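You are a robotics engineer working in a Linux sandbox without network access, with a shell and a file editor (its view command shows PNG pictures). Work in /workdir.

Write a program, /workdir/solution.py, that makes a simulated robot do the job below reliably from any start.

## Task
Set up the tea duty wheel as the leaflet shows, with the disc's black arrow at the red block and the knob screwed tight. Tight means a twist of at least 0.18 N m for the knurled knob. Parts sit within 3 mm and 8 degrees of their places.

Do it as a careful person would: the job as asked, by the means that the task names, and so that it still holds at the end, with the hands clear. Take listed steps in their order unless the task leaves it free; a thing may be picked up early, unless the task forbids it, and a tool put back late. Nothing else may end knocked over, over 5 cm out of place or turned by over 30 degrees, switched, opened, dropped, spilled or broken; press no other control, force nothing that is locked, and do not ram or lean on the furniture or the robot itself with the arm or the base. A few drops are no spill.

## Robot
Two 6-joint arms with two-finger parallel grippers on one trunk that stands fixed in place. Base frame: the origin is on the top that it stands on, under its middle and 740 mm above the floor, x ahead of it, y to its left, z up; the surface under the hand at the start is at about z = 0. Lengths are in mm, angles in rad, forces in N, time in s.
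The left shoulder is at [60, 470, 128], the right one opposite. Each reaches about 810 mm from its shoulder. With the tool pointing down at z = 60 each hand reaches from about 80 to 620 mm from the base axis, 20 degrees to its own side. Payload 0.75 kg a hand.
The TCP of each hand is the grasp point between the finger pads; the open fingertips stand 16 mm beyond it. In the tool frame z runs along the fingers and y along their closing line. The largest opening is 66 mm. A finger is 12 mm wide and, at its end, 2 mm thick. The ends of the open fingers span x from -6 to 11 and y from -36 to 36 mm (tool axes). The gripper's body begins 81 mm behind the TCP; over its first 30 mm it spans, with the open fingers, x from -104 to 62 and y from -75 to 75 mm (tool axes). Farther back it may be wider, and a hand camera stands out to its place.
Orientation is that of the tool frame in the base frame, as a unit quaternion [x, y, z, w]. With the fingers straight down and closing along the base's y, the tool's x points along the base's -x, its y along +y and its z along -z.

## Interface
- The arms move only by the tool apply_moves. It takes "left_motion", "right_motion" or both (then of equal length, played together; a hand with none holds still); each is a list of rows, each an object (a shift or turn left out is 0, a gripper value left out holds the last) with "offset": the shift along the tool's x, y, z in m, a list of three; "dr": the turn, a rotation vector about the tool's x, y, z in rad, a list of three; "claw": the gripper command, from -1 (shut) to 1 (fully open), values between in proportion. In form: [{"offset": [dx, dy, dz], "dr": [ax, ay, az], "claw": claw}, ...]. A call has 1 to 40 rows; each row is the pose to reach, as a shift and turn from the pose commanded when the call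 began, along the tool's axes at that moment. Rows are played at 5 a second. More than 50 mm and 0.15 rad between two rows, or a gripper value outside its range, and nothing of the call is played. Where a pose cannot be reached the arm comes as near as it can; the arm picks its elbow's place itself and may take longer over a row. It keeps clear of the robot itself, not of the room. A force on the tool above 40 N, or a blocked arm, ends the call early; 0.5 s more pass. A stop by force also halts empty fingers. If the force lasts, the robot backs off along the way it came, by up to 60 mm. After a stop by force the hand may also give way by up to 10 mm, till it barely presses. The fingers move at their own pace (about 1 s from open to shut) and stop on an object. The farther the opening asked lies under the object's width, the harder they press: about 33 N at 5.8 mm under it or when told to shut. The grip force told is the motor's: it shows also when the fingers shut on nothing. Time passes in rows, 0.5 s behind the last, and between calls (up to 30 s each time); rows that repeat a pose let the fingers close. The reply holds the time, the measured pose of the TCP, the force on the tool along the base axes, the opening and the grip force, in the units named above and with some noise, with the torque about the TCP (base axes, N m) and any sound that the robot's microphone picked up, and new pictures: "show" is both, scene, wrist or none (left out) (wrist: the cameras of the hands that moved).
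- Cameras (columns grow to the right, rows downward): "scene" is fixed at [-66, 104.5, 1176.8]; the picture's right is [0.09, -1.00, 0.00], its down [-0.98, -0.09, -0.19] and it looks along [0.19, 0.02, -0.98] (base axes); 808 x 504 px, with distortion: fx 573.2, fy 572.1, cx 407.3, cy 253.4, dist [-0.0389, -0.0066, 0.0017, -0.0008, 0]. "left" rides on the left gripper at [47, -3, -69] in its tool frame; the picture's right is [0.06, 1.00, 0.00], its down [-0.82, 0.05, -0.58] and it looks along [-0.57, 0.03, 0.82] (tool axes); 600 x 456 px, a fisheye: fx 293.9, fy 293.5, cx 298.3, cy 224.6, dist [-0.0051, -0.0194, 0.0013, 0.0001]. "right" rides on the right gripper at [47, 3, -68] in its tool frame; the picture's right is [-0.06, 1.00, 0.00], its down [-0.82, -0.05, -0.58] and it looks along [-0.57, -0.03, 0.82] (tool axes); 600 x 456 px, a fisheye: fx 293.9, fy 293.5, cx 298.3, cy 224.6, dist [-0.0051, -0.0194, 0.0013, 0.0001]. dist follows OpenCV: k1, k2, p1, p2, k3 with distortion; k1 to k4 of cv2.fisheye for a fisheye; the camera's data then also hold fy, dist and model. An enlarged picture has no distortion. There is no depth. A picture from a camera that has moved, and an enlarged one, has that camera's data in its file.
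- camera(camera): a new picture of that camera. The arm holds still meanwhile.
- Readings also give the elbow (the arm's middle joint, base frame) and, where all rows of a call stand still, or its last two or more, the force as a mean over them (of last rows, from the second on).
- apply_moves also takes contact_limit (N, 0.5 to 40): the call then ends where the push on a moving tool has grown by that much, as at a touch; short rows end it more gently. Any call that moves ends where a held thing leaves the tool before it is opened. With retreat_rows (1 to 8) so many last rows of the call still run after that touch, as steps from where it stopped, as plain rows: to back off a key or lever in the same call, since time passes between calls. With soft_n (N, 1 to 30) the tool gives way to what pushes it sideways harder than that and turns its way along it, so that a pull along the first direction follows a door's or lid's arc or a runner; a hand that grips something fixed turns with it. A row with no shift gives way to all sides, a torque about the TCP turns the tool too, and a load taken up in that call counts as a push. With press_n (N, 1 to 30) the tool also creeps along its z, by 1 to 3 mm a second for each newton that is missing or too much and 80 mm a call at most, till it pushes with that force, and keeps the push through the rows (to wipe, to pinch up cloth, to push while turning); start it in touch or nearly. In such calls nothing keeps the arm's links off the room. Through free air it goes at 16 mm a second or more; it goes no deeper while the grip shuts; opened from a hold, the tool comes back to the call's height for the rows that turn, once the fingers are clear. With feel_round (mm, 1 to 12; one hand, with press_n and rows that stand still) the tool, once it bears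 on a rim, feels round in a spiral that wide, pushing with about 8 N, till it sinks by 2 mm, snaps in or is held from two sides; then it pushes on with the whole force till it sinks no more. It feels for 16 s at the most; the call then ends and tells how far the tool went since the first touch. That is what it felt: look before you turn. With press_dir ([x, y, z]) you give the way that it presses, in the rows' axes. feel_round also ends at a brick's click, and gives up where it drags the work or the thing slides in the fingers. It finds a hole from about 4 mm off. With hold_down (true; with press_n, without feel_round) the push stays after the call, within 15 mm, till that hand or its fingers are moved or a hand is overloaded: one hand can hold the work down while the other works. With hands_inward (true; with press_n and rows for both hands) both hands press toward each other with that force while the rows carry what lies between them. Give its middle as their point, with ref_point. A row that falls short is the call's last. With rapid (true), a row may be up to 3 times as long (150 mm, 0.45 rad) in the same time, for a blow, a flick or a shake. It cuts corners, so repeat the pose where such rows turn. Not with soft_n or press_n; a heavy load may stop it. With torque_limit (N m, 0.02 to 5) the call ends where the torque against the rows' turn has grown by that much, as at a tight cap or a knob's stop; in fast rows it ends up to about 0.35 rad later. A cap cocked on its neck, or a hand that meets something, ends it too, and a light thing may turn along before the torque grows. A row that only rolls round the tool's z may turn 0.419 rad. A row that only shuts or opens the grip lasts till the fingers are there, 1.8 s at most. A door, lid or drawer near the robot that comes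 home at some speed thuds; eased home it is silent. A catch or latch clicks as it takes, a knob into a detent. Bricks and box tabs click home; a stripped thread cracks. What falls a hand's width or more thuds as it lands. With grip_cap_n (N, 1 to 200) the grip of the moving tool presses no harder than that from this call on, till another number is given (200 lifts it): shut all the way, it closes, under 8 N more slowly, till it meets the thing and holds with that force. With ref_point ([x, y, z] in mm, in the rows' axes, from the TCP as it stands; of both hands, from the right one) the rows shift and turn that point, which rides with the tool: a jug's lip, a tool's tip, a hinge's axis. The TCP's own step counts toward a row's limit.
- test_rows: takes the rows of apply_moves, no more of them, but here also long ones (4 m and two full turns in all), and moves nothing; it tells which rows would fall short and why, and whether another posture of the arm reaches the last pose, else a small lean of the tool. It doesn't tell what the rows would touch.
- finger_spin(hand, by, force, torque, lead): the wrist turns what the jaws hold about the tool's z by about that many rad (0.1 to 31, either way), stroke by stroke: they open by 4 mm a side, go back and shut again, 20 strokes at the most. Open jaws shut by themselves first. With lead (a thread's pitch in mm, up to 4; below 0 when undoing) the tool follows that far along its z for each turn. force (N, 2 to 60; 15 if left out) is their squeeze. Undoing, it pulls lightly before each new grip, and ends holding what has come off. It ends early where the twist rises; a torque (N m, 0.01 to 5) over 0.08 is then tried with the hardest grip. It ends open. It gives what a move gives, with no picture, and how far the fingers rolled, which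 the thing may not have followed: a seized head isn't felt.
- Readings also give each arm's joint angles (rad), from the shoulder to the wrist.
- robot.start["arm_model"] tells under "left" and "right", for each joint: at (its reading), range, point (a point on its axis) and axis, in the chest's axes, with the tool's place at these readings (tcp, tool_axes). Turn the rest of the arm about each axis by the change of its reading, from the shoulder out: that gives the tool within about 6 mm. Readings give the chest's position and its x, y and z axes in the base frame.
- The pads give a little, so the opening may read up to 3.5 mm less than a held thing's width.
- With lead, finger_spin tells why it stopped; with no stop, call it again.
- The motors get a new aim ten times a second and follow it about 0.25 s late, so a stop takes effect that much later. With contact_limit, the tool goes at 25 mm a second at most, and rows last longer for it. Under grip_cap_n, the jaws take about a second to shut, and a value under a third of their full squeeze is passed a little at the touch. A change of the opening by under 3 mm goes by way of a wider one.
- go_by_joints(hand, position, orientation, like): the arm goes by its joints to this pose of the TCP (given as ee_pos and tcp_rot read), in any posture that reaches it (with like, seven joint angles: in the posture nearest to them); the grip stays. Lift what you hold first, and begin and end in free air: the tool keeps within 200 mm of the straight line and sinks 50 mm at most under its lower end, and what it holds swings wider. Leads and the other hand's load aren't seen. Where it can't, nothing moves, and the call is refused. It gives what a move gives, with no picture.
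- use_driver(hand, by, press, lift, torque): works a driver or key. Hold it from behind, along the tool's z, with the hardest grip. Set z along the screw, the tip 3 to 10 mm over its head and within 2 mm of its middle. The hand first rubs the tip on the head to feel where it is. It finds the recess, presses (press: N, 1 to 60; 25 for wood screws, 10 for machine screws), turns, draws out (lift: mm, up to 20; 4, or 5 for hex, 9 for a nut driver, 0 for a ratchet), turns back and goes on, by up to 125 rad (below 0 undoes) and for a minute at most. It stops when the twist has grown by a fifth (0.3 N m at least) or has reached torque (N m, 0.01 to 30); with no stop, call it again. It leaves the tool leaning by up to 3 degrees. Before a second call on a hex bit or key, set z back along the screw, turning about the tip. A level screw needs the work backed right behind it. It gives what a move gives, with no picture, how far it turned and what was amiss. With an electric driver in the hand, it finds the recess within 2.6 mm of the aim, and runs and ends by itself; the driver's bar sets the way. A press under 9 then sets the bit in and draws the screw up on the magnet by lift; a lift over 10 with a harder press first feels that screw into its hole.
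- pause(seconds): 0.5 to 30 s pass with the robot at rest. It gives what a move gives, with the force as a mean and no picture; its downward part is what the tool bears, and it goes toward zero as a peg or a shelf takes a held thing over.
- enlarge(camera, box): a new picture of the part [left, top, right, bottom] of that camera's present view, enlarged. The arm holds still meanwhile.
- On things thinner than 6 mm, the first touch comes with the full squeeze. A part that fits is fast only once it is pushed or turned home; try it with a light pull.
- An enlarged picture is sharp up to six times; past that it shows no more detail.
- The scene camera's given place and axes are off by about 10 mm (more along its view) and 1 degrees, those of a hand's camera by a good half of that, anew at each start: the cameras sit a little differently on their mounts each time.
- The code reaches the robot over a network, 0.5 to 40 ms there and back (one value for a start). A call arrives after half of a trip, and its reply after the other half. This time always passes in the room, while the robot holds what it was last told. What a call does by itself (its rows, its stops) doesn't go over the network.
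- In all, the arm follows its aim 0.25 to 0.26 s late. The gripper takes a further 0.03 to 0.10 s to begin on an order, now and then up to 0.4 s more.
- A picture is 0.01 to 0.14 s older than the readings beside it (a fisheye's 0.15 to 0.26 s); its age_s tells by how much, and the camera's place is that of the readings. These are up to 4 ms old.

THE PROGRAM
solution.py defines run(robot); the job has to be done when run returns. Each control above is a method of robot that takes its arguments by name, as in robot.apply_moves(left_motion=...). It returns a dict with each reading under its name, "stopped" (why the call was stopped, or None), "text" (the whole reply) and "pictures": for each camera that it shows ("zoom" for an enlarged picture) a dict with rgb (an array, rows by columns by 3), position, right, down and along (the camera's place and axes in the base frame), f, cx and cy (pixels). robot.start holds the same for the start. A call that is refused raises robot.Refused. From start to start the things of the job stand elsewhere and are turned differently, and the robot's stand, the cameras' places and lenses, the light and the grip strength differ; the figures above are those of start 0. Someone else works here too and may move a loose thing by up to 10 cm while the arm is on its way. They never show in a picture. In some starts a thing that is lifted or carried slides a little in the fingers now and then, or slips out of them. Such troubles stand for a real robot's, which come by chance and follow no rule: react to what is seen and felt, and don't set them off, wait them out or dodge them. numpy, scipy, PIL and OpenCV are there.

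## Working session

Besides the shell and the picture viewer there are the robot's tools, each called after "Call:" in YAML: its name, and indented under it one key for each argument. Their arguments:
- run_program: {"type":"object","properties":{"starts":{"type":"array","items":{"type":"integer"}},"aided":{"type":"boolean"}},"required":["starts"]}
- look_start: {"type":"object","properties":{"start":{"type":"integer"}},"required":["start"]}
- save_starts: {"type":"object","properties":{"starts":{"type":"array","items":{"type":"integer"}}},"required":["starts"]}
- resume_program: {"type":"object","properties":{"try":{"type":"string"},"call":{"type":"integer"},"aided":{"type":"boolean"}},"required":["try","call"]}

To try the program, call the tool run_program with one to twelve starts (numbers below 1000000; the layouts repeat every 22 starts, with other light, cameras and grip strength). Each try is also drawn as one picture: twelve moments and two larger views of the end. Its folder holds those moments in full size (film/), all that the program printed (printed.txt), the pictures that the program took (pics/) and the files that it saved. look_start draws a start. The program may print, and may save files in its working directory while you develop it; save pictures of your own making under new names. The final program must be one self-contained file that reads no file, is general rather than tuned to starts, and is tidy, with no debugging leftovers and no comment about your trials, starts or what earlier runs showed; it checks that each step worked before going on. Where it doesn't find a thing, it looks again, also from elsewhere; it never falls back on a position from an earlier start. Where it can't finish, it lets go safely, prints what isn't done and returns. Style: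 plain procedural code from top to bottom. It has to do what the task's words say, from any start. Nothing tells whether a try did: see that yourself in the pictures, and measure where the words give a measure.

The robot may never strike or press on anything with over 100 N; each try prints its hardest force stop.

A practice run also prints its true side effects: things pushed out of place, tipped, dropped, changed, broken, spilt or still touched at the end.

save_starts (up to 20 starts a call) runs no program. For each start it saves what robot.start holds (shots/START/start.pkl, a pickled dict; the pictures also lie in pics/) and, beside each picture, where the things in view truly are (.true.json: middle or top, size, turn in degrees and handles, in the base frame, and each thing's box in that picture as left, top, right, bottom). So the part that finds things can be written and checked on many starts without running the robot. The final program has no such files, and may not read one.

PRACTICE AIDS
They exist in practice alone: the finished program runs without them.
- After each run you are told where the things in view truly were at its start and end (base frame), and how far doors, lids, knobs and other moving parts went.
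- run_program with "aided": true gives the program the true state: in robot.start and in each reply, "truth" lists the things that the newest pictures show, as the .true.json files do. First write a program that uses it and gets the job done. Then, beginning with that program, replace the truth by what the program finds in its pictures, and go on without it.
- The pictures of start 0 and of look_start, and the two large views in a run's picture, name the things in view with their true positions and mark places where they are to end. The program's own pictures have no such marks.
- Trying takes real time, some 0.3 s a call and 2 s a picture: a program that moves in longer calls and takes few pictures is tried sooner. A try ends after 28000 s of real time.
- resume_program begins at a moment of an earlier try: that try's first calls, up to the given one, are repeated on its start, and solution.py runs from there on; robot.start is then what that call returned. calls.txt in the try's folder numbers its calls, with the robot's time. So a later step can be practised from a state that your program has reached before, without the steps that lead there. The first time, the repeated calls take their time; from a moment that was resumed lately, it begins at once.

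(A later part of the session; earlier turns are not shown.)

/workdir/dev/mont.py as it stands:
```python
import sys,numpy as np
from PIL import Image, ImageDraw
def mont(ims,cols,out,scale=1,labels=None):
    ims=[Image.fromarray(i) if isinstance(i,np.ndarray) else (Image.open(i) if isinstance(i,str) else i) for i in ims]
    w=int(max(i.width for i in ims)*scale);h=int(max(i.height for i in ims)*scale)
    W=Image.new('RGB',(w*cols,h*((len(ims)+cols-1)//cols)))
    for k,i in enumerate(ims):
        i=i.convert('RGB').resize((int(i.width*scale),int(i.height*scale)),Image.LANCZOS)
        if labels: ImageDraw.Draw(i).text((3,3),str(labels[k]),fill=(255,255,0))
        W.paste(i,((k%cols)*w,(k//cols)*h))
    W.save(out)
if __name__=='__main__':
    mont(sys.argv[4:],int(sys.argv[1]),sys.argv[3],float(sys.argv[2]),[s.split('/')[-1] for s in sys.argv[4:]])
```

```bash
cd /workdir && cat src/d_find.py src/e_plan.py
```

```text
# ---------------------------------------------------------------- finding the parts

def has_colour(colours, name, saturation=0.0):
    """Where these chroma values have the colour of the named part."""
    hue, tolerance, least = COLOURS[name]
    off_hue = wrap(np.arctan2(colours[..., 1], colours[..., 0]) - hue * DEG)
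    return (norm(colours, axis=-1) > np.maximum(least, saturation)) & (abs(off_hue) < tolerance * DEG)


def distinct(frames, name, count):
    """The first few of these poses that put the part's body in clearly different places."""
    chosen, bodies = [], []
    for frame in frames:
        body = transform(frame, body_points(name))
        if all(norm(body[:, None] - other, axis=2).min(1).max() > 4 for other in bodies) and len(chosen) < count:
            chosen.append(frame)
            bodies.append(body)
    return chosen


def lettering(views, name, frame):
    """The share of a block's top face that is not in its colour; None if no view shows that face."""
    grid = np.array([[x, y, BLOCK_HEIGHT / 2] for x, y in product(np.linspace(-14, 14, 20), np.linspace(-8, 8, 12))])
    facing = [unit(view.camera[:3, 3] - transform(frame, grid).mean(0)) @ frame[:3, 2] for view in views]
    view = views[np.argmax(facing)]
    pixels = project(view, transform(frame, grid))
    seen = sample(view.free, pixels) > 0
    if max(facing) < 0.08 or seen.mean() < 0.5:
        return None
    values = sample(view.image, pixels)[seen]
    return np.mean(norm(values - np.median(values, 0), axis=1) > 0.6)


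def label_side_out(views, name, frame):
    """A block's outline fits either way up; this is the way with the label on its top face."""
    flipped = frame @ turn(Y * np.pi)
    if frame[2, 2] < flipped[2, 2]:
        frame, flipped = flipped, frame
    top, bottom = lettering(views, name, frame), lettering(views, name, flipped)
    if top is not None:
        return frame if top > 0.1 else flipped
    return flipped if bottom is not None and bottom > 0.1 else frame


def fit_part(views, name, near, extent=(12, 12, 20)):
    """The best fit of a part that lies near a point, whichever face is up; None if nothing fits well."""
    best = None
    for face in (0, 2, 4, 3) if name in POCKET_ORDER else (0,):
        up = BLOCK_NORMALS[face]
        if name in POCKET_ORDER:
            corners = BLOCK_CORNERS[BLOCK_FACES[face]]
            edges = np.vstack([edges_between(corners[k - 1], corners[k], 4, ANY_CHANGE) for k in range(4)])
        else:
            edges = face_edges(name, 20)
        frames = np.concatenate([scatter(near, extent, 15000, lean) for lean in (0, 0.5, 1.0)]) @ align(up, Z)
        for frame in distinct(hunt(views, edges, frames, (2.2, 1.5, 1.0, 0.6), up), name, 3):
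            if name in POCKET_ORDER:
                frame = label_side_out(views, name, frame)
            fit = fit_pose(views, lambda eye: part_edges(name, eye), frame, (2, 1.4, 1, 0.7))
            if best is None or fit.score > best.score:
                best = fit
        if best.share > 0.68:
            break
    return best


def looks_right(views, name, fit):
    """Whether a fit is good and has the part's colour."""
    if fit.share < 0.5:
        return False
    ring = circle(11, 0, 24) if name in POCKET_ORDER else circle(8.5, ROUND_PARTS[name][1] / 2, 24)
    colours = np.vstack([chroma(sample(view.image, project(view, transform(fit.pose, ring)))) for view in views])
    if name in COLOURS:
        return has_colour(colours, name).mean() > 0.3
    return np.median(norm(colours, axis=1)) < 0.45 and has_colour(colours, "washer").mean() < 0.3


def arrow_bearing(views, frame):
    """The angle of the disc's arrow in this frame of the disc: the one patch near the rim that is dark all over."""
    angles, spread = np.arange(360) * DEG, np.arange(-4, 4.1, 2)
    points = np.stack([circle(radius, DISC_FACE, 360) for radius in ARROW_RADIUS + spread], 1)
    total, seen = np.zeros(360), np.zeros(360)
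    for view in views:
        pixels = project(view, transform(frame, points.reshape(-1, 3))).reshape(360, -1, 2)
        free, brightness = (sample(view.free, pixels) > 0).all(1), sample(view.image, pixels).mean(2)
        if free.any():
            total += free * np.clip(np.median(brightness[free]) - brightness, 0, 0.5).mean(1)
            seen += free
    darkness = gaussian_filter1d(total / np.maximum(seen, 1), 5, mode="wrap")
    return angles[np.argmax(darkness)] if darkness.max() > 0.25 else None


# Tool position (y toward the arm's side), yaw (toward that side) and pitch in degrees.
SURVEY_VIEWS = [(350, 250, 250, 0, 10), (240, 250, 260, 0, 10), (130, 230, 260, 0, 10), (70, 210, 260, -20, 25),
                (230, 340, 260, -90, 10), (200, 130, 240, -90, 0)]
MAP_POINTS = np.stack(np.meshgrid(np.arange(-200, 560, 2.0), np.arange(-520, 520, 2.0), 13.0, indexing="ij"), -1)[:, :, 0]


def robot_bodies(world):
    """Convex outlines of the robot's post and of the arms' feet."""
    columns = [(np.zeros(3), 48, 40), (np.zeros(3), 30, 230)]
    for arm in world.arms:
        foot = arm.joint_points[0] * [1, 1, 0]
        columns += [(foot, 100, 15), (foot, 65, 200), (foot - X * 110, 60, 100)]
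    return [np.vstack([circle(radius, 0), circle(radius, top)]) + middle for middle, radius, top in columns]


def top_map(views):
    """The table seen from straight above, each cell from the view that looks down on it most steeply."""
    mosaic, steepest = np.zeros(MAP_POINTS.shape, np.float32), np.zeros(MAP_POINTS.shape[:2])
    for view in views:
        pixels = project(view, MAP_POINTS)
        steepness = unit(view.camera[:3, 3] - MAP_POINTS)[..., 2] * (sample(view.free, pixels) > 0)
        better = steepness > np.maximum(steepest, 0.6)
        mosaic[better], steepest[better] = sample(view.image, pixels)[better], steepness[better]
    return mosaic, steepest > 0


def peaks_of(evidence, least, count):
    """The places on the map where the evidence is strongest, at least 30 mm apart."""
    evidence, places = evidence.copy(), []
    while len(places) < count and evidence.max() > least:
        places.append(MAP_POINTS[np.unravel_index(np.argmax(evidence), evidence.shape)] + Z * 7)
        evidence[norm(MAP_POINTS[..., :2] - places[-1][:2], axis=2) < 30] = 0
    return places


def board_outline(teal):
    """The corners of the board, counter-clockwise."""
    teal = cv2.morphologyEx(teal, cv2.MORPH_OPEN, np.ones((9, 9)))
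    borders = [border for border in cv2.findContours(teal, cv2.RETR_EXTERNAL, cv2.CHAIN_APPROX_NONE)[0]
               if cv2.contourArea(border) > 4000]
    if not borders:
        raise Setback("the work board is not to be seen")
    cells = np.vstack(borders)[:, 0]
    corners = cv2.boxPoints(cv2.minAreaRect(np.float32(MAP_POINTS[cells[:, 1], cells[:, 0], :2])))
    return cv2.convexHull(corners)[:, 0]


def likely_places(world, views, mosaic, seen):
    """For each part that is still loose, the places where it may lie, the likeliest first."""
    def distance_to(point):
        return norm(MAP_POINTS[..., :2] - point[:2], axis=2)

    def blurred(image, millimetres):
        return cv2.GaussianBlur(np.float32(image), (0, 0), millimetres / 2)

    usable = seen & (MAP_POINTS[..., 0] < world.board[:, 0].max() - 5)
    usable &= np.minimum(*(distance_to(arm.joint_points[0]) for arm in world.arms)) < 620
    for name in world.placed:
        usable &= distance_to((world.base @ seat(name))[:3, 3]) > (60 if name == "disc" else 22)
    on_base = distance_to(world.base[:3, 3]) < BASE_RADIUS + 8
    colours, places = chroma(blurred(mosaic, 1.5)), {}
    for name in COLOURS:
        patch = has_colour(colours, name, WOOD_SATURATION * on_base * (name == "orange")) & usable
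        places[name] = peaks_of(blurred(patch, 7 if name == "washer" else 11), 0.15, 3)
    rim = edges_round(DISC_RADIUS, DISC_FACE, 40, ANY_CHANGE)
    places["disc"] = [hunt(views, rim, scatter(np.array([180, 0, 16]), [300, 440, 8], 40000), (5, 3, 2))[0][:3, 3]]
    levels = np.uint8(np.clip(mosaic * 45, 0, 255))
    change = (np.float32(levels) - cv2.medianBlur(levels, 35)) / 45
    contrast = np.minimum(abs(change.mean(2)) + 2.5 * norm(chroma(change), axis=2), 1) * (norm(colours, axis=2) < 0.19)
    blobs = (blurred(contrast, 7) - blurred(contrast, 18)) * (cv2.erode(np.uint8(usable), np.ones((7, 7))) > 0)
    blobs *= np.where(on_base | (distance_to(places["disc"][0]) < DISC_RADIUS + 8), 0.3, 1)
    for name in POCKET_ORDER:
        for place in places[name][:1]:
            blobs *= distance_to(place) > 28
    places["spacer"] = peaks_of(blobs * np.clip(0.3 - blurred(change.mean(2), 6), 0.1, 1.2), 0.02, 5)
    for place in places["spacer"][:1]:
        blobs *= np.where(distance_to(place) < 22, 0.5, 1)
    places["knob"] = peaks_of(blobs, 0.03, 5)
    return places


def survey(world):
    """Look over the whole table with both hands and note where the loose parts seem to be."""
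    views = []
    for arm in sorted(world.arms, key=lambda arm: arm is not world.active):
        bring_into_play(arm)
        set_opening(arm, WIDEST_OPENING)
        for x, y, z, yaw, pitch in SURVEY_VIEWS:
            path = route(arm, hand_down([x, y * arm.sign, z], yaw * arm.sign * DEG, pitch * DEG))
            if path:
                follow(arm, path)
                views.append(without(take_view(arm), robot_bodies(world)))
    mosaic, seen = top_map(views)
    teal = np.uint8((norm(chroma(cv2.GaussianBlur(mosaic, (0, 0), 1)) - BOARD_CHROMA, axis=2) < 0.15) & seen)
    world.board = board_outline(teal)
    world.free_board = 2 * cv2.distanceTransform(cv2.medianBlur(teal, 5), cv2.DIST_L2, 5)
    world.places = likely_places(world, views, mosaic, seen)


def look_poses(arm, point):
    """Poses that point the fingers at a place from some way off, the handiest first."""
    outward = unit((point - arm.joint_points[0]) * [1, 1, 0])
    sideways, options = np.cross(Z, outward), []
    for lean, yaw in product((0, 15, -15, 30, -30, 42), np.arange(-180, 180, 30)):
        tool = shift(point) @ turn(sideways * lean * DEG) @ hand_down(Z * 78, yaw * DEG)
        if in_range(arm, tool, 0.55) and clearance(arm.world, transform(tool, hand_points(WIDEST_OPENING)), 15) > 12:
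            options.append((abs(lean) / 10 + abs(joints_for(arm, tool)[5] - arm.joints[5]), len(options), tool))
    return [tool for _, _, tool in sorted(options)]


def look_at(arm, name, point):
    """Two enlarged views of a place, from different sides."""
    views = []
    for _ in range(2):
        travel(arm, [tool for tool in look_poses(arm, point)
                     if all(norm((tool @ arm.mount - view.camera)[:3, 3]) > 70 for view in views)])
        views.append(take_closeup(arm, point, 85 if name == "disc" else 52))
    return views


def locate(world, name):
    """Go and look at a part with the nearer arm; returns that arm and the part's pose."""
    for fresh in (False, True):
        if fresh:
            survey(world)
        while world.places[name]:
            place = world.places[name][0]
            arm = world.taker.get(name) or min(world.arms, key=lambda arm: norm(place - arm.joint_points[0]))
            bring_into_play(arm)
            set_opening(arm, WIDEST_OPENING)
            world.places[name] = world.places[name][1:]
            world.taker.pop(name, None)
            views = look_at(arm, name, place)
            fit = fit_part(views, name, place)
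            bearing = arrow_bearing(views, fit.pose) if name == "disc" else 0.0
            if looks_right(views, name, fit) and bearing is not None:
                world.places[name] = [fit.pose[:3, 3]]
                return arm, fit.pose @ turn(Z * bearing)
            if not fresh:
                break
    raise Setback("it is not to be found")


# ---------------------------------------------------------------- planning a grasp

def depth_on_board(world, points):
    """How far inside the board's outline these points lie."""
    sides = unit(np.roll(world.board, -1, 0) - world.board)
    return ((points[..., None, :2] - world.board) * sides[:, ::-1] * [-1, 1]).sum(-1).min(-1)


def clearance(world, points, margin, loose=()):
    """The least height of the points over table, board, wheel and the named loose parts, all widened by the margin."""
    middle = world.base[:3, 3]
    columns = [(middle, BASE_RADIUS, BASE_TOP), (middle, HOLE_RADIUS, BASE_TOP + POST_HEIGHT)]
    spots = {name: world.places[name][0] for name in loose if world.places[name]}
    spots.update({name: (middle + Z * (BASE_TOP - middle[2])) + world.base[:3, :3] @ seat(name)[:3, 3] for name in world.placed})
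    for name, spot in spots.items():
        radius, height = ROUND_PARTS.get(name, (20, BLOCK_HEIGHT))
        columns += [(spot, radius, spot[2] + height / 2)] + [(spot, DISC_RADIUS, spot[2] + DISC_FACE)] * (name == "disc")
    surface = BOARD_TOP * (depth_on_board(world, points) > -margin)
    for spot, radius, top in columns:
        surface = np.maximum(surface, top * (norm(points[..., :2] - spot[:2], axis=-1) < radius + margin))
    at_leaflet = (points[..., 0] > world.board[:, 0].max() - margin) & (points[..., 1] > LEAFLET_SIDE)
    return (points[..., 2] - np.maximum(surface, LEAFLET_TOP * at_leaflet)).min(-1)


def holds_for(name):
    """The ways to hold a part: its pose in the tool frame, its width there, and whether it can go in like that."""
    holds = []
    if name in POCKET_ORDER:
        for spin, pitch in product((0, 90, 180, 270), range(-180, 180, 9)):
            across = spin % 180 == 0
            grip = hand_down([0, 0, 0], spin * DEG, pitch * DEG) @ shift(Z * (0.5 if across else 4) - FINGER_TIP)
            holds.append(SimpleNamespace(pose=inv(grip), width=30 if across else 52, final=across and abs(pitch) < 30,
                                         cost=abs(pitch) / 12 if across and abs(pitch) < 30 else 2 * (not across)))
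        return holds
    radius, height = ROUND_PARTS[name]
    lowest = {"disc": DISC_FACE + 2.5, "knob": 3.5 - height / 2}.get(name, 2.3 - height / 2)
    for spin, pitch in product(range(0, 360, 15), range(-20, 21, 10) if name == "disc" else range(-50, 51, 10)):
        tip = FINGER_TIP * [name != "knob" or pitch != 0, 1, 1]
        grip = hand_down(Z * (lowest + 5 * abs(np.sin(pitch * DEG))), spin * DEG, pitch * DEG) @ shift(-tip)
        holds.append(SimpleNamespace(pose=inv(grip), width=2 * radius, final=abs(pitch) <= (0 if name == "knob" else 20),
                                     cost=abs(pitch) / 8))
    return holds


def grasps_for(arm, name, frame):
    """The grasps that keep the hand off everything fixed, the best first. A block rights itself in askew fingers."""
    world, grasps = arm.world, []
    foot = transform(frame, body_points(name))[:, 2].min()
    misjudged = min((foot - level for level in (0, BOARD_TOP, BASE_TOP)), key=abs)
    others = [other for other in world.places if other != name]
    for hold, askew in product(holds_for(name), (0, 12, -12, 24, -24) if name in POCKET_ORDER else (0,)):
        tool = frame @ inv(hold.pose) @ shift(FINGER_TIP) @ turn(X * askew * DEG) @ shift(-FINGER_TIP)
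        opening = min(hold.width + 13 + abs(askew) / 4, WIDEST_OPENING)
        points = transform(tool, hand_points(opening)) - Z * np.clip(misjudged, -5, 5)
        if tool[2, 2] < -0.55 and clearance(world, points, -3) > 0.5:
            crowding = 3 * (clearance(world, points, 5) < 0.5) + sum(clearance(world, points, gap, others) < 0 for gap in (0, 5, 10))
            cost = hold.cost + abs(askew) / 6 + crowding + np.arccos(min(-tool[2, 2], 1)) * 2
            grasps.append(SimpleNamespace(tool=tool, hold=hold, opening=opening, cost=cost))
    grasps = [grasp for grasp in grasps if in_range(arm, grasp.tool)]
    for grasp in grasps:
        grasp.cost += abs(joints_for(arm, grasp.tool)[5]) / 8
    return sorted(grasps, key=lambda grasp: grasp.cost)


def backed_off(tool, distance=APPROACH):
    return tool @ shift(-Z * distance)


def seat_poses(arm, name, hold):
    """The tool poses that put a part held like this in its place; a ring may go on at any turn."""
    place = arm.world.base @ seat(name)
    tools = [place @ turn(Z * spin * DEG) @ inv(hold) for spin in (range(0, 360, 30) if name in RINGS else (0,))]
    return sorted(tools, key=lambda tool: abs(wrap(heading(tool) - np.pi + 60 * DEG * arm.sign)))


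def reachable_seat(arm, name, hold):
    """The first of those poses that this arm can come down to from above; else None."""
    for tool in seat_poses(arm, name, hold):
        if route(arm, shift(Z * (entry_depth(name) + 15)) @ tool, tool):
            return tool
    return None


def entry_depth(name):
    """How far a part goes down from where it enters its pocket or meets the post."""
    if name in POCKET_ORDER:
        return POCKET_DEPTH
    return POST_HEIGHT - seat(name)[2, 3] + ROUND_PARTS[name][1] / 2


def free_spots(world, arms, name):
    """Clear places on the board that these arms reach well, the best first."""
    room = (DISC_RADIUS if name == "disc" else 30) + 12
    spots = MAP_POINTS[::5, ::5].reshape(-1, 3) * [1, 1, 0] + Z * BOARD_TOP
    cramped = np.maximum(room - world.free_board[::5, ::5].ravel(), 0)
    cost = sum(((norm(spots - arm.joint_points[0] * [1, 1, 0], axis=1) - 380) / 100) ** 2 for arm in arms)
    cost += cramped + np.maximum(250 - spots[:, 0], 0) / 30 + norm(spots - world.base[:3, 3], axis=1) / 200
    cost += 100 * (norm((spots - world.base[:3, 3])[:, :2], axis=1) < BASE_RADIUS + room)
    chosen = []
    for spot in spots[np.argsort(cost)[:300]]:
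        if len(chosen) < 3 and all(norm(spot - other) > 50 for other in chosen):
            chosen.append(spot)
    return chosen


def resting_pose(arm, name, hold, up, spots):
    """A tool pose that stands the held part on one of the spots with this side up, or nearly so; else None."""
    world, options = arm.world, []
    level = align(up, Z) @ inv(hold)
    lean = np.arccos(np.clip(-level[2, 2], -1, 1))
    ease = min(max(lean - 25 * DEG, 0), 20 * DEG) if name in POCKET_ORDER else 0
    level = turn(unit(np.cross(level[:3, 2], -Z)) * ease) @ level
    level = shift(-Z * transform(level @ hold, body_points(name))[:, 2].min()) @ level
    others = [other for other in world.places if other != name]
    for (rank, spot), spin in product(enumerate(spots), range(0, 360, 30)):
        tool = shift(spot) @ turn(Z * spin * DEG) @ level
        if (tool[2, 2] < -0.55 and clearance(world, transform(tool, hand_points(WIDEST_OPENING)), 5, others) > 0.5
                and in_range(arm, tool)):
            joints = joints_for(arm, tool)
            options.append((rank + abs(joints[5]) / 3 + abs(joints[3]) + abs(joints[2] - 1.3) / 2, len(options), tool))
    return next((tool for _, _, tool in sorted(options)[:8] if route(arm, shift(Z * 40) @ tool, tool)), None)


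def plan_move(arm, name, frame):
    """A grasp, the path to it, and where to set the part down for a new grasp (None if it goes straight in)."""
    world = arm.world
    grasps = grasps_for(arm, name, frame)
    for grasp in [grasp for grasp in grasps if grasp.hold.final][:40]:
        if reachable_seat(arm, name, grasp.hold.pose) is not None:
            path = route(arm, backed_off(grasp.tool), grasp.tool)
            if path:
                return grasp, path, None
    plain = [hold.pose for hold in holds_for(name) if hold.final and hold.cost == 0]
    other = next(other for other in world.arms if other is not arm)
    hand_over = all(reachable_seat(arm, name, hold) is None for hold in plain)
    spots = free_spots(world, world.arms if hand_over else [arm], name)
    sides = BLOCK_NORMALS[[0, 3, 5, 4]] if name in POCKET_ORDER and frame[2, 2] < -0.5 else [Z]
    for up in sides:
        for grasp in grasps:
            rest = resting_pose(arm, name, grasp.hold.pose, up, spots)
            path = rest is not None and route(arm, backed_off(grasp.tool), grasp.tool)
            if path:
                world.taker[name] = other if hand_over else arm
                return grasp, path, SimpleNamespace(up=up, spots=spots)
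    world.taker[name] = other
    raise Setback(f"the {arm.side} hand cannot get at it")
```

```bash
cd /workdir && cat src/f_handle.py src/g_main.py; cat dev/hook.py; cat mk py
```

```text
# ---------------------------------------------------------------- handling the parts

def closeup_of(arm, name, frame):
    return take_closeup(arm, frame[:3, 3], 85 if name == "disc" else 45)


def refit(view, name, frame, spread):
    """Fit a part to one view, from a pose that is nearly right."""
    return fit_pose([view], lambda eye: part_edges(name, eye), frame, (3, 2, 1.4, 1, 0.7), spread)


def pick_up(arm, name, frame, grasp, path):
    """Take a last look from just above the part, then grip and lift it."""
    follow(arm, path)
    set_opening(arm, grasp.opening)
    view = closeup_of(arm, name, frame)
    fit = refit(view, name, frame, (0.01, 0.01, 0.01, 3, 3, 3))
    eye = view.camera[:3, 3]
    ray = fit.pose[:3, 3] - eye
    correction = eye + ray * (frame[2, 3] - eye[2]) / ray[2] - frame[:3, 3]
    if not looks_right([view], name, fit) or norm(correction) > 6:
        raise Setback("it is no longer where it was")
    tool = shift(correction) @ grasp.tool
    glide(arm, backed_off(tool, 22))
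    for _ in range(2):
        glide(arm, tool, touching=True)
        if abs(difference(tool, tool_pose(arm))[5]) < 1:
            break
    if difference(tool, tool_pose(arm))[5] < -3:
        raise Setback("the fingers came down on something")
    reached = tool_pose(arm)
    set_opening(arm, 0)
    if not grasp.hold.width * 0.6 < arm.opening < grasp.hold.width + 2:
        raise Setback("the fingers did not get hold of it")
    off_aim = difference(tool, reached)[3:] * [1, 0, 1]
    arm.holding = SimpleNamespace(name=name, pose=shift(-off_aim) @ grasp.hold.pose, opening=arm.opening)
    glide(arm, backed_off(reached, 30) if reached[2, 2] > -0.9 else shift(Z * 30) @ reached)


def measure_hold(arm):
    """Find how the part sits in the fingers now."""
    held = arm.holding
    view = closeup_of(arm, held.name, tool_pose(arm) @ held.pose)
    if arm.opening < held.opening - 5:
        raise Setback("it has slipped out of the fingers")
    expected = view.tool @ held.pose
    spread = np.r_[0.02 + 0.2 * abs(held.pose[1, :3]), 3, 3, 3]
    fit = refit(view, held.name, expected, spread)
    if fit.share < 0.6:
        slides = np.array([[0, pitch * DEG, 0, x, 0, z] for pitch, x, z in
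                           product(range(-24, 25, 4), range(-10, 11, 2), range(-4, 11, 2))])
        frames = view.tool @ shift(FINGER_TIP) @ nudge(slides) @ shift(-FINGER_TIP) @ held.pose
        edges = part_edges(held.name, (inv(expected) @ view.camera)[:3, 3])[::2]
        frames = hunt([view], edges, frames, (1.2,), expected[2, :3])
        fit = max([fit] + [refit(view, held.name, frame, spread) for frame in frames[:8]], key=lambda fit: fit.score)
    if fit.share < 0.4:
        raise Setback("it cannot be made out in the fingers")
    held.pose = inv(view.tool) @ fit.pose


def without_post(view, world):
    return without(view, [transform(world.base, np.vstack([circle(4, 0, 8), circle(4, POST_HEIGHT, 8)]))])


def fit_base(arm, placed):
    """The base's pose as seen from where the hand is, with these parts on it."""
    world = arm.world
    view = take_view(arm)
    if arm.holding:
        view = without(view, [transform(view.tool @ arm.holding.pose, body_points(arm.holding.name))])
    level = shift([*world.base[:2, 3], BASE_TOP]) @ turn(Z * heading(world.base))
    fit = fit_pose([without_post(view, world)], lambda eye: base_edges(eye, placed), level, (4, 2.5, 1.5, 1.2),
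                   (0.002, 0.002, 0.1, 20, 20, 0.5))
    if fit.share < 0.55:
        fit = hunt_base(view, level[:3, 3], [110, 110, 5], heading(level), placed)
    if fit.share < 0.55 or fit.count < 25:
        raise Setback("the wheel base cannot be made out")
    return fit.pose


def hover(arm, tool, name):
    """Go near the tool pose, to where the hand camera sees the wheel past the held part."""
    inward = unit((arm.joint_points[0] - tool[:3, 3]) * [1, 1, 0])
    if name == "disc":
        steps = [side * tool[:3, 1] * 185 + Z * 70 for side in sorted((1, -1), key=lambda side: -side * tool[:3, 1] @ inward)]
    else:
        steps = [inward * nearer - tool[:3, 0] * [1, 1, 0] * back for nearer in (0, 30, 60) for back in (42, 20)]
    goals = [lifted_clear(arm, shift(step + Z * 42) @ tool) for step in steps]
    travel(arm, [goal for goal in goals if in_range(arm, goal, 0.5)] + goals)


def height_over(arm, tool):
    return tool_pose(arm)[2, 3] - tool[2, 3]


def seated_pose(arm):
    tool = reachable_seat(arm, arm.holding.name, arm.holding.pose)
    if tool is None:
        raise Setback("it cannot be brought to its place as it is held")
    return tool


def bring_over_seat(arm):
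    """Find the base and bring the held part over its pocket or the post; returns the pose it is to have."""
    world, name = arm.world, arm.holding.name
    hover(arm, seated_pose(arm), name)
    measure_hold(arm)
    base = fit_base(arm, world.placed)
    moved = norm((base - world.base)[:2, 3]) > 5
    if name != "disc" or moved:
        world.base = base
    tool = seated_pose(arm)
    above = shift(Z * (entry_depth(name) + 14)) @ tool
    if norm((above - tool_pose(arm))[:2, 3]) > 90:
        travel(arm, [lifted_clear(arm, above)])
    else:
        glide(arm, shift(Z * max(0, height_over(arm, above))) @ above)
    glide(arm, above)
    return tool @ arm.holding.pose


def release(arm):
    """Open the fingers a little and draw them back."""
    set_opening(arm, min(arm.opening + 12, WIDEST_OPENING))
    arm.world.places[arm.holding.name] = [(tool_pose(arm) @ arm.holding.pose)[:3, 3]]
    arm.holding = None
    glide(arm, backed_off(tool_pose(arm), APPROACH))


def enter(arm, place, depth):
    """Lower the held part until it has entered; where it catches, lift it and try again, then a little aside."""
    for miss in [np.zeros(3)] * 2 + list(circle(1.5, 0, 5)) + list(circle(3, 0, 8)):
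        measure_hold(arm)
        tool = shift(miss) @ place @ inv(arm.holding.pose)
        for height in (8, 3):
            glide(arm, shift(Z * (depth + height)) @ tool)
        for push in (6, 9):
            glide(arm, shift(Z * (depth - push)) @ tool, touching=True)
            if height_over(arm, tool) < depth - 3.5:
                return tool
        glide(arm, shift(Z * (depth + 14)) @ tool)
    raise Setback("it does not go in")


def put_in_place(arm):
    """Lower the held part into its pocket or over the post, and let go of it there."""
    name = arm.holding.name
    tool = enter(arm, bring_over_seat(arm), entry_depth(name))
    if name == "knob":
        return screw_down(arm)
    for push in (0.5, 3, 6):
        if height_over(arm, tool) > 1:
            glide(arm, shift(-Z * push) @ tool, touching=True)
    if height_over(arm, tool) > 3:
        raise Setback("it sticks on the way down")
    release(arm)


def set_down(arm, up, spots):
    """Stand the held part on the board."""
    tool = resting_pose(arm, arm.holding.name, arm.holding.pose, up, spots)
    if tool is None:
        raise Setback("there is no place to set it down")
    travel(arm, [shift(Z * 40) @ tool])
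    glide(arm, shift(Z * 8) @ tool)
    glide(arm, shift(-Z * 2) @ tool, touching=True)
    release(arm)


def look_at_wheel(arm, point, placed):
    """Go over a point of the wheel and find the base anew."""
    travel(arm, look_poses(arm, point))
    arm.world.base = fit_base(arm, placed)


def sits_right(arm, name):
    """Look whether a part sits in its place."""
    world = arm.world
    look_at_wheel(arm, (world.base @ seat(name))[:3, 3], world.placed + [name])
    place = world.base @ seat(name)
    view = closeup_of(arm, name, place)
    view = without_post(view, world) if name in POST_STEPS[:3] else view
    fit = refit(view, name, place, (0.02, 0.02, 0.1, 3, 3, 0.5))
    error = difference(place, fit.pose)
    return looks_right([view], name, fit) and norm(error[3:]) < 2.5 and norm(error[:3]) < 5 * DEG


# ---------------------------------------------------------------- the job

def screw_down(arm):
    raise Setback("not yet")


def recover(arm):
    """After a setback, end up with an empty, open hand in free air."""
    world, held = arm.world, arm.holding
    if held and arm.opening > held.opening - 5:
        try:
            rise(arm, max(0, 110 - tool_pose(arm)[2, 3]), touching=True)
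            set_down(arm, Z, free_spots(world, [arm], held.name))
        except Setback as trouble:
            print(f"{held.name}: {trouble}")
    if held and arm.holding:
        world.places[held.name] = []
    arm.holding = None
    set_opening(arm, WIDEST_OPENING)
    try:
        glide(arm, backed_off(tool_pose(arm), np.clip(100 - tool_pose(arm)[2, 3], 5, 70)))
    except Setback as trouble:
        print(trouble)


def install(world, name):
    """Fetch a part and put it in its place; returns whether it sits there."""
    for _ in range(10):
        try:
            arm, frame = locate(world, name)
            if name == "disc":
                look_at_wheel(arm, world.base[:3, 3] + Z * 20, world.placed)
            grasp, path, rest = plan_move(arm, name, frame)
            pick_up(arm, name, frame, grasp, path)
            if rest:
                measure_hold(arm)
                set_down(arm, rest.up, rest.spots)
                continue
            put_in_place(arm)
            if sits_right(arm, name):
                world.placed.append(name)
                world.places[name] = []
                return True
            print(f"{name}: it does not sit right")
        except Setback as trouble:
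            print(f"{name}: {trouble}")
            recover(world.active)
    return False


def run(robot):
    world = SimpleNamespace(base=shift([210, 0, BASE_TOP]), placed=[], places={}, taker={})
    world.arms = [make_arm(robot, side, world) for side in ("right", "left")]
    world.active = world.arms[0]
    park(world.arms[1])
    calibrate(world)
    survey(world)
    for name in BLOCK_STEPS + POST_STEPS[:3]:
        if not install(world, name):
            print("Not done:", name)
            break
    park(world.active)


# ================================================================ DEV HOOK (not in final program)
import pickle as _pk, time as _t, traceback as _tb, copy as _cp, os as _os
_LOG=[];_N=[0];_W=[None];_F=[None]
def dbg(*a):
    s=f'[{_N[0]}] '+' '.join(np.array2string(x,precision=2,suppress_small=True,max_line_width=200) if isinstance(x,np.ndarray) else (f'{x:.2f}' if isinstance(x,(float,np.floating)) else str(x)) for x in a)
    if _F[0]: _F[0].write(s+'\n');_F[0].flush()
def _slim(r):
    r=dict(r)
    if 'pictures' in r: r['pictures']={k:{a:b for a,b in p.items() if a!='rgb'} for k,p in r['pictures'].items()}
    return r
class _Rec:
    def __init__(s,r): s._r=r;s.start=r.start;s.Refused=r.Refused
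    def __getattr__(s,n):
        def f(**k):
            r=getattr(s._r,n)(**k);_N[0]+=1;_LOG.append((n,k,_slim(r)))
            if r.get('stopped'):dbg('STOPPED',n,r['stopped'])
            return r
        return f
def _d6(d):return np.r_[d[:3]/DEG,d[3:]]
def _wrapf(name,after):
    g=globals();f=g[name]
    def w(*a,**k):
        t=_t.process_time();r=f(*a,**k)
        try:after(r,_t.process_time()-t,*a,**k)
        except Exception as e:dbg('hookerr',name,repr(e))
        return r
    g[name]=w
def _state(world):
    w={k:v for k,v in vars(world).items() if k not in('arms','active','taker')}
    return _cp.deepcopy(dict(n=_N[0],w=w,active=world.active.side,arms=[{k:v for k,v in vars(a).items() if k not in('robot','world')} for a in world.arms]))
def _restore(robot,st):
    world=SimpleNamespace(**st['w'],taker={})
    world.arms=[SimpleNamespace(**a,robot=robot,world=world) for a in st['arms']]
    world.active=[a for a in world.arms if a.side==st['active']][0];return world
_ST={}
def _ck(tag,world):_ST[tag]=_state(world);dbg('CHECKPOINT',tag)
_wrapf('hunt_base',lambda r,t,*a,**k:dbg('hunt_base',r.share,r.count,r.pose[:3,3],heading(r.pose)/DEG,t))
_wrapf('solve_calibration',lambda r,t,arms,s:dbg('cal',r,arms[0].world.base[:3,3],t))
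_wrapf('calibrate',lambda r,t,w:_ck('cal',w))
_wrapf('survey',lambda r,t,w:(dbg('survey',t,{k:[tuple(int(x) for x in p[:2]) for p in v] for k,v in w.places.items()}),'survey' in _ST or _ck('survey',w)))
_wrapf('fit_part',lambda r,t,v,name,near,*a:dbg('fit_part',name,r.share,r.count,r.pose[:3,3],'near',near,'tilt',tilt(r.pose)/DEG,t))
_wrapf('refit',lambda r,t,v,name,fr,*a:dbg('  refit',name,r.share,r.count,_d6(difference(fr,r.pose))))
_wrapf('plan_move',lambda r,t,arm,name,fr:dbg('plan',arm.side,name,'cost',r[0].cost,'w',r[0].hold.width,'holdtilt',180-tilt(r[0].hold.pose)/DEG,'tooltilt',180-tilt(r[0].tool)/DEG,'rest',r[2] and r[2].spots[0],t))
_wrapf('glide',lambda r,t,arm,goal,touching=False,**k:touching and dbg('  touch',_d6(difference(goal,tool_pose(arm)))))
_wrapf('pick_up',lambda r,t,arm,*a:dbg('picked',arm.opening))
_wrapf('fit_base',lambda r,t,arm,*a:dbg('  base',r[:3,3],heading(r)/DEG,tilt(r)/DEG,_FP[0]))
_FP=[0]
_wrapf('fit_pose',lambda r,t,*a:_FP.__setitem__(0,f'share {r.share:.2f} {r.count}'))
_wrapf('release',lambda r,t,arm:dbg('released'))
_wrapf('install',lambda r,t,w,name:(dbg('INSTALLED',name,r,t),_ck(name,w)))
_print=print
def print(*a):dbg('PRINT',*a);_print(*a)
_run=run
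def run(robot,body=None):
    _F[0]=open('dbg.txt','w');t=_t.time();start=_slim(robot.start)
    try:(body or globals().get('BODY') or _run)(_Rec(robot))
    except Exception:
        dbg(_tb.format_exc());_print(_tb.format_exc()[-900:])
    _pk.dump(dict(start=start,log=_LOG,st=_ST),open('log.pkl','wb'))
    _print('calls',_N[0],'wall',round(_t.time()-t),'cpu',round(_t.process_time()))
def resumed(robot,run_name,tag):
    import glob
    st=_pk.load(open(glob.glob(f'/workdir/runs/{run_name}*')[0]+'/log.pkl','rb'))['st'][tag]
    world=_restore(robot,st);_ST['start']=st=dict(st,n=0);return world
#!/bin/bash
# ./mk [extra files]: dev build
cd /workdir; cat src/*.py dev/hook.py "$@" > solution.py; python3 -m pyflakes solution.py 2>/dev/null; python3 -c "import ast;ast.parse(open('solution.py').read())"
#!/bin/bash
cd /workdir; PYTHONPATH=$PYTHONPATH:/workdir/dev exec python3 "$@"
```

View /workdir/start0/pics/000_scene.png

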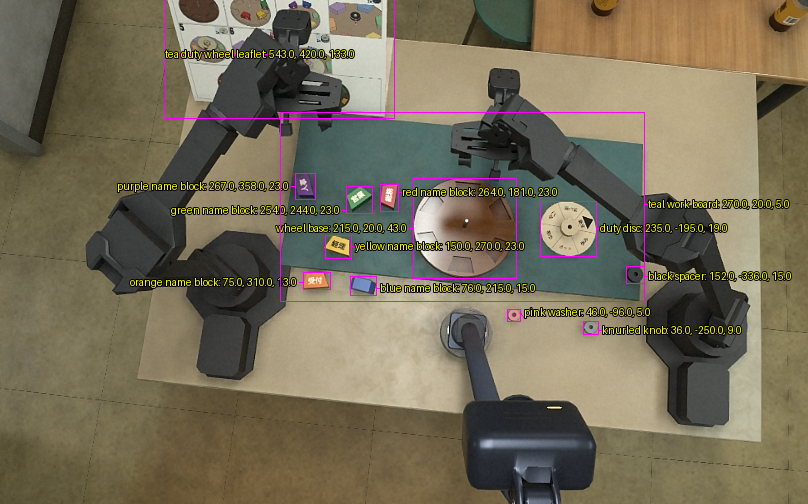

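```bash
cd /workdir && cat dev/rp.py; ls runs/016_start2 runs/016_start2/pics runs/013_start2/pics; cat runs/016_start2/dbg.txt | tail -50; cat runs/017_start2/dbg.txt | tail -40; ls /tmp/*.py | head -50; nproc; free -g
```

```text
"""Replay of a recorded run with a mock robot."""
import sys,os,time,pickle,glob,json,numpy as np,cv2
from PIL import Image
sys.path.insert(0,'/workdir/dev')
from mont import mont
SRC=os.environ.get('SRC')
exec(open(SRC).read() if SRC else ''.join(open(f).read() for f in sorted(glob.glob('/workdir/src/*.py')))+open('/workdir/dev/hook.py').read())
_F[0]=sys.stdout
class Run:
    Refused=RuntimeError
    def __init__(s,name):
        s.dir=glob.glob(f'/workdir/runs/{name}*')[0];D=pickle.load(open(s.dir+'/log.pkl','rb'));s.log=[None]+D['log'];s.st=D['st'];s.start=D['start'];s.n=0
        F=sorted([f for f in glob.glob(s.dir+'/pics/*.png') if not os.path.basename(f).startswith('000_')],key=lambda f:int(os.path.basename(f).split('_')[0]))
        P=[n for n in range(1,len(s.log)) if s.log[n][2].get('pictures')];s.file=dict(zip(P[::-1],F[::-1]));s.pics=P
        for k,p in s.start.get('pictures',{}).items():p['rgb']=np.zeros((456,600,3),np.uint8)
    def reply(s,n):
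        r=dict(s.log[n][2])
        if r.get('pictures'):
            r['pictures']={k:dict(p,rgb=np.array(Image.open(s.file[n]).convert('RGB'))) for k,p in r['pictures'].items()}
        return r
    def world(s,tag):
        s.n=_N[0]=s.st[tag]['n'];return _restore(s,_cp.deepcopy(s.st[tag]))
    def side(s,n):
        k=s.log[n][1];return k.get('camera') or k.get('hand') or ('left' if 'left_motion' in k else 'right')
    def view(s,w,n):
        arm=[a for a in w.arms if a.side==s.side(n)][0]
        m=n
        while arm.side+'_gripper_width' not in s.log[m][2]:m-=1
        take_readings(arm,s.log[m][2]);return make_view(arm,list(s.reply(n)['pictures'].values())[0])
    def __getattr__(s,name):
        def f(**k):
            s.n+=1;_N[0]=s.n
            assert s.log[s.n][0]==name,(s.n,name,s.log[s.n][0])
            return s.reply(s.n)
        return f
def rgb(view,mask=True):
    im=np.clip(np.exp(view.image)-8,0,255)
    if mask:im=np.where(view.free[...,None]>0,im,im*.6+[0,0,90])
    return np.ascontiguousarray(im.astype(np.uint8))
def show(fit,k=0,s=1):
    f=fit.found[k];im=cv2.resize(rgb(f.view),None,fx=s,fy=s,interpolation=cv2.INTER_CUBIC);o=sum(len(g.weight) for g in fit.found[:k])
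    for p,m,v in zip(project(f.view,transform(fit.pose,f.points)),fit.matched[o:],f.visible):
        if v:cv2.circle(im,tuple(int(x) for x in (p+.5)*s),2,(0,255,0) if m else (255,0,255),-1)
    return im
np.set_printoptions(precision=2,suppress=True,linewidth=200)
runs/013_start2/pics:
1038_zoom.json
1038_zoom.png
1046_zoom.json
1046_zoom.png
1050_zoom.json
1050_zoom.png
1054_right.json
1054_right.png
1061_zoom.json
1061_zoom.png
1071_zoom.json
1071_zoom.png
1073_right.json
1073_right.png
1079_zoom.json
1079_zoom.png
1091_right.json
1091_right.png
1093_zoom.json
1093_zoom.png
1098_zoom.json
1098_zoom.png
1102_zoom.json
1102_zoom.png
1108_zoom.json
1108_zoom.png
1117_zoom.json
1117_zoom.png
1119_right.json
1119_right.png
1124_zoom.json
1124_zoom.png
1134_right.json
1134_right.png
1136_zoom.json
1136_zoom.png
1142_zoom.json
1142_zoom.png
1146_zoom.json
1146_zoom.png
1152_zoom.json
1152_zoom.png
1162_zoom.json
1162_zoom.png
1164_right.json
1164_right.png
1169_zoom.json
1169_zoom.png

runs/016_start2:
calls.txt
dbg.txt
film
film.png
log.pkl
pics
printed.txt
solution.py

runs/016_start2/pics:
1216_right.json
1216_right.png
[0] [-0.01 -0.02 -1.  ] [-0.01 -0.02 -1.  ]
[1] roll 2.72 [220.48  18.14  90.16] q 2.69 aim 2.69 23.90 None [-0.08, -0.02, 0.03] [-0.2, 0.8, 6.9] []
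[1] total 2.71
[3] roll -5.39 [221.28  17.54  86.15] q -2.69 aim -2.69 34.10 None [-0.01, -0.05, -0.06] [0.0, 1.5, 1.4] []
[5] roll 5.39 [220.39  17.76  84.86] q 2.69 aim 2.70 24.80 None [0.21, -0.01, 0.04] [-1.4, -3.8, 0.9] []
[5] total 8.10
[7] roll -5.40 [221.58  16.75  83.34] q -2.69 aim -2.70 33.80 None [0.03, 0.0, 0.0] [0.8, 2.3, 1.1] []
[9] roll 5.40 [220.48  17.17  82.36] q 2.69 aim 2.70 23.90 None [-0.02, -0.02, 0.02] [-0.3, -1.5, 1.3] []
[9] total 13.49
[11] roll -5.40 [221.18  16.57  81.25] q -2.70 aim -2.70 33.80 None [-0.19, -0.02, -0.01] [0.9, 0.8, -0.2] []
[13] roll 5.40 [220.47  16.08  80.25] q 2.69 aim 2.70 24.80 None [-0.15, 0.07, 0.05] [0.4, 0.6, 2.0] []
[13] total 18.88
[15] roll -5.40 [220.98  16.27  80.15] q -2.69 aim -2.70 33.80 None [-0.23, 0.02, 0.02] [1.1, 6.6, 0.7] []
[17] roll 5.39 [220.18  16.18  79.65] q 2.69 aim 2.70 23.90 None [0.19, -0.09, 0.05] [-2.3, -6.3, 0.0] []
[17] total 24.26
[19] roll -5.39 [220.67  15.58  79.45] q -2.69 aim -2.69 33.80 None [0.02, -0.07, -0.02] [-1.0, -5.2, -2.1] []
[21] roll 5.39 [220.09  16.99  78.76] q 2.69 aim 2.70 24.80 None [0.21, -0.14, 0.05] [-2.0, -6.6, 0.2] []
[21] total 29.64
[23] roll -5.39 [220.38  16.18  77.75] q -2.69 aim -2.69 33.80 None [-0.04, -0.06, 0.0] [-1.4, -1.5, 0.6] []
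[25] roll 5.39 [220.09  16.6   77.06] q 2.69 aim 2.70 23.90 None [0.14, -0.03, 0.04] [-0.4, -1.2, -0.6] []
[25] total 35.01
[27] roll -5.39 [220.69  16.29  76.85] q -2.69 aim -2.69 33.80 None [-0.04, -0.03, 0.03] [0.6, 2.3, 1.3] []
[29] STOPPED apply_moves stopped in row 23 (right hand): the torque grew by the amount asked; the commanded pose is now the measured one
[29] roll 5.39 [220.4   17.1   76.36] q 0.36 aim 2.70 24.80 stopped in row 23 (right hand): the torque grew by the amount asked; the commanded pose is now the measured one [-0.26, -0.01, -0.11] [1.8, 3.6, 3.1] ['stopped in row 23 (right hand): the torque grew by the amount asked; the commanded pose is now the measured one']
[29] total 38.06
[29] CHECKPOINT snug
[30] roll 0.05 [220.4   17.1   76.46] q 0.37 aim 0.41 24.80 None [0.23, 0.02, 0.11] [-1.0, -5.7, 0.1] []
[31] roll 0.05 [220.4   17.1   76.36] q 0.42 aim 0.46 24.80 None [-0.2, 0.12, 0.22] [2.5, 4.6, 4.1] []
[32] roll 0.05 [220.19  16.9   76.46] q 0.47 aim 0.51 24.80 None [-0.2, 0.02, 0.14] [1.8, 4.3, 2.2] []
[33] roll 0.05 [220.4   17.1   76.36] q 0.52 aim 0.56 24.80 None [-0.16, 0.03, 0.17] [2.6, 4.6, 1.1] []
[34] roll 0.05 [220.09  16.9   76.35] q 0.57 aim 0.61 24.80 None [-0.21, 0.03, 0.13] [3.0, 8.9, 5.2] []
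[35] roll 0.05 [220.09  16.9   76.46] q 0.63 aim 0.66 24.50 None [0.19, -0.09, 0.04] [-2.2, -5.2, 0.4] []
[36] roll 0.05 [220.29  17.    76.35] q 0.68 aim 0.71 24.20 None [-0.19, 0.02, 0.13] [1.5, 4.2, 1.9] []
[37] roll 0.05 [220.09  17.    76.35] q 0.73 aim 0.76 23.90 None [-0.19, 0.07, 0.07] [1.6, 3.5, 2.1] []
[41]   base [219.75  16.17  26.16] 178.92 0.11 share 0.75 110
[6] roll 0.10 [220.09  17.2   76.66] q 0.421 lag 0.037 24.80 24.20 None 0.14 [0.11, 0.06, 0.11] []
[10] roll 0.10 [220.5   17.49  76.55] q 0.521 lag 0.038 24.80 24.60 None 0.14 [0.09, 0.09, 0.11] []
[16] roll 0.10 [220.5   17.39  76.55] q 0.623 lag 0.036 24.50 24.00 None 0.13 [0.09, 0.1, 0.06] []
[20] roll 0.10 [220.7   17.4   76.56] q 0.728 lag 0.031 24.20 24.60 None 0.05 [0.05, 0.03, 0.03] []
[26] roll 0.10 [220.6   17.29  76.65] q 0.826 lag 0.033 23.90 24.10 None 0.16 [0.07, 0.06, 0.06] []
[30] roll 0.10 [220.6   17.2   76.66] q 0.907 lag 0.052 23.90 23.60 None 0.25 [0.2, 0.17, 0.17] []
[36] roll 0.10 [220.09  17.    76.65] q 0.995 lag 0.064 23.90 23.70 None 0.41 [0.34, 0.25, 0.25] []
[40] roll 0.10 [219.49  16.7   76.55] q 1.099 lag 0.059 24.20 24.20 None 0.39 [0.29, 0.26, 0.22] []
[46] spin [221.92  26.95  79.4 ] q 2.628 lag 0.000 38.10 0.00 None -0.02 [0.01, 0.01, 0.01] ['fingers rolled: 1.501', 'strokes: 2']
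[53] roll -0.03 [216.15  29.7   77.91] q 2.608 lag -0.010 0.00 18.70 None -0.01 [-0.03, -0.04, -0.05] []
[57] roll -0.03 [215.95  29.61  77.92] q 2.578 lag -0.010 0.00 18.90 None -0.07 [-0.01, -0.07, -0.05] []
[61] roll -0.03 [215.75  29.61  78.11] q 2.550 lag -0.012 0.00 19.20 None -0.04 [-0.05, -0.06, -0.04] []
[65] roll -0.03 [215.45  29.51  78.21] q 2.519 lag -0.011 0.00 18.70 None -0.05 [-0.05, -0.04, -0.04] []
[69] roll -0.03 [215.25  29.51  78.22] q 2.488 lag -0.010 0.00 18.80 None -0.06 [-0.04, -0.07, 0.0] []
[73] roll -0.03 [214.94  29.41  78.31] q 2.458 lag -0.010 0.00 18.90 None -0.06 [-0.01, -0.02, -0.03] []
[77] roll -0.03 [214.64  29.42  78.31] q 2.430 lag -0.012 0.00 18.70 None -0.08 [-0.05, 0.01, -0.07] []
[81] roll -0.03 [214.44  29.42  78.32] q 2.398 lag -0.011 0.00 18.70 None -0.07 [-0.03, -0.02, -0.01] []
/tmp/a.py
/tmp/b.py
/tmp/body.py
/tmp/t.py
/tmp/t1.py
/tmp/t2.py
/tmp/t3.py
/tmp/t4.py
/tmp/t5.py
/tmp/t6.py
/tmp/t7.py
/tmp/t8.py
2
               total        used        free      shared  buff/cache   available
Mem:               3           0           3           0           0           3
Swap:              0           0           0
```

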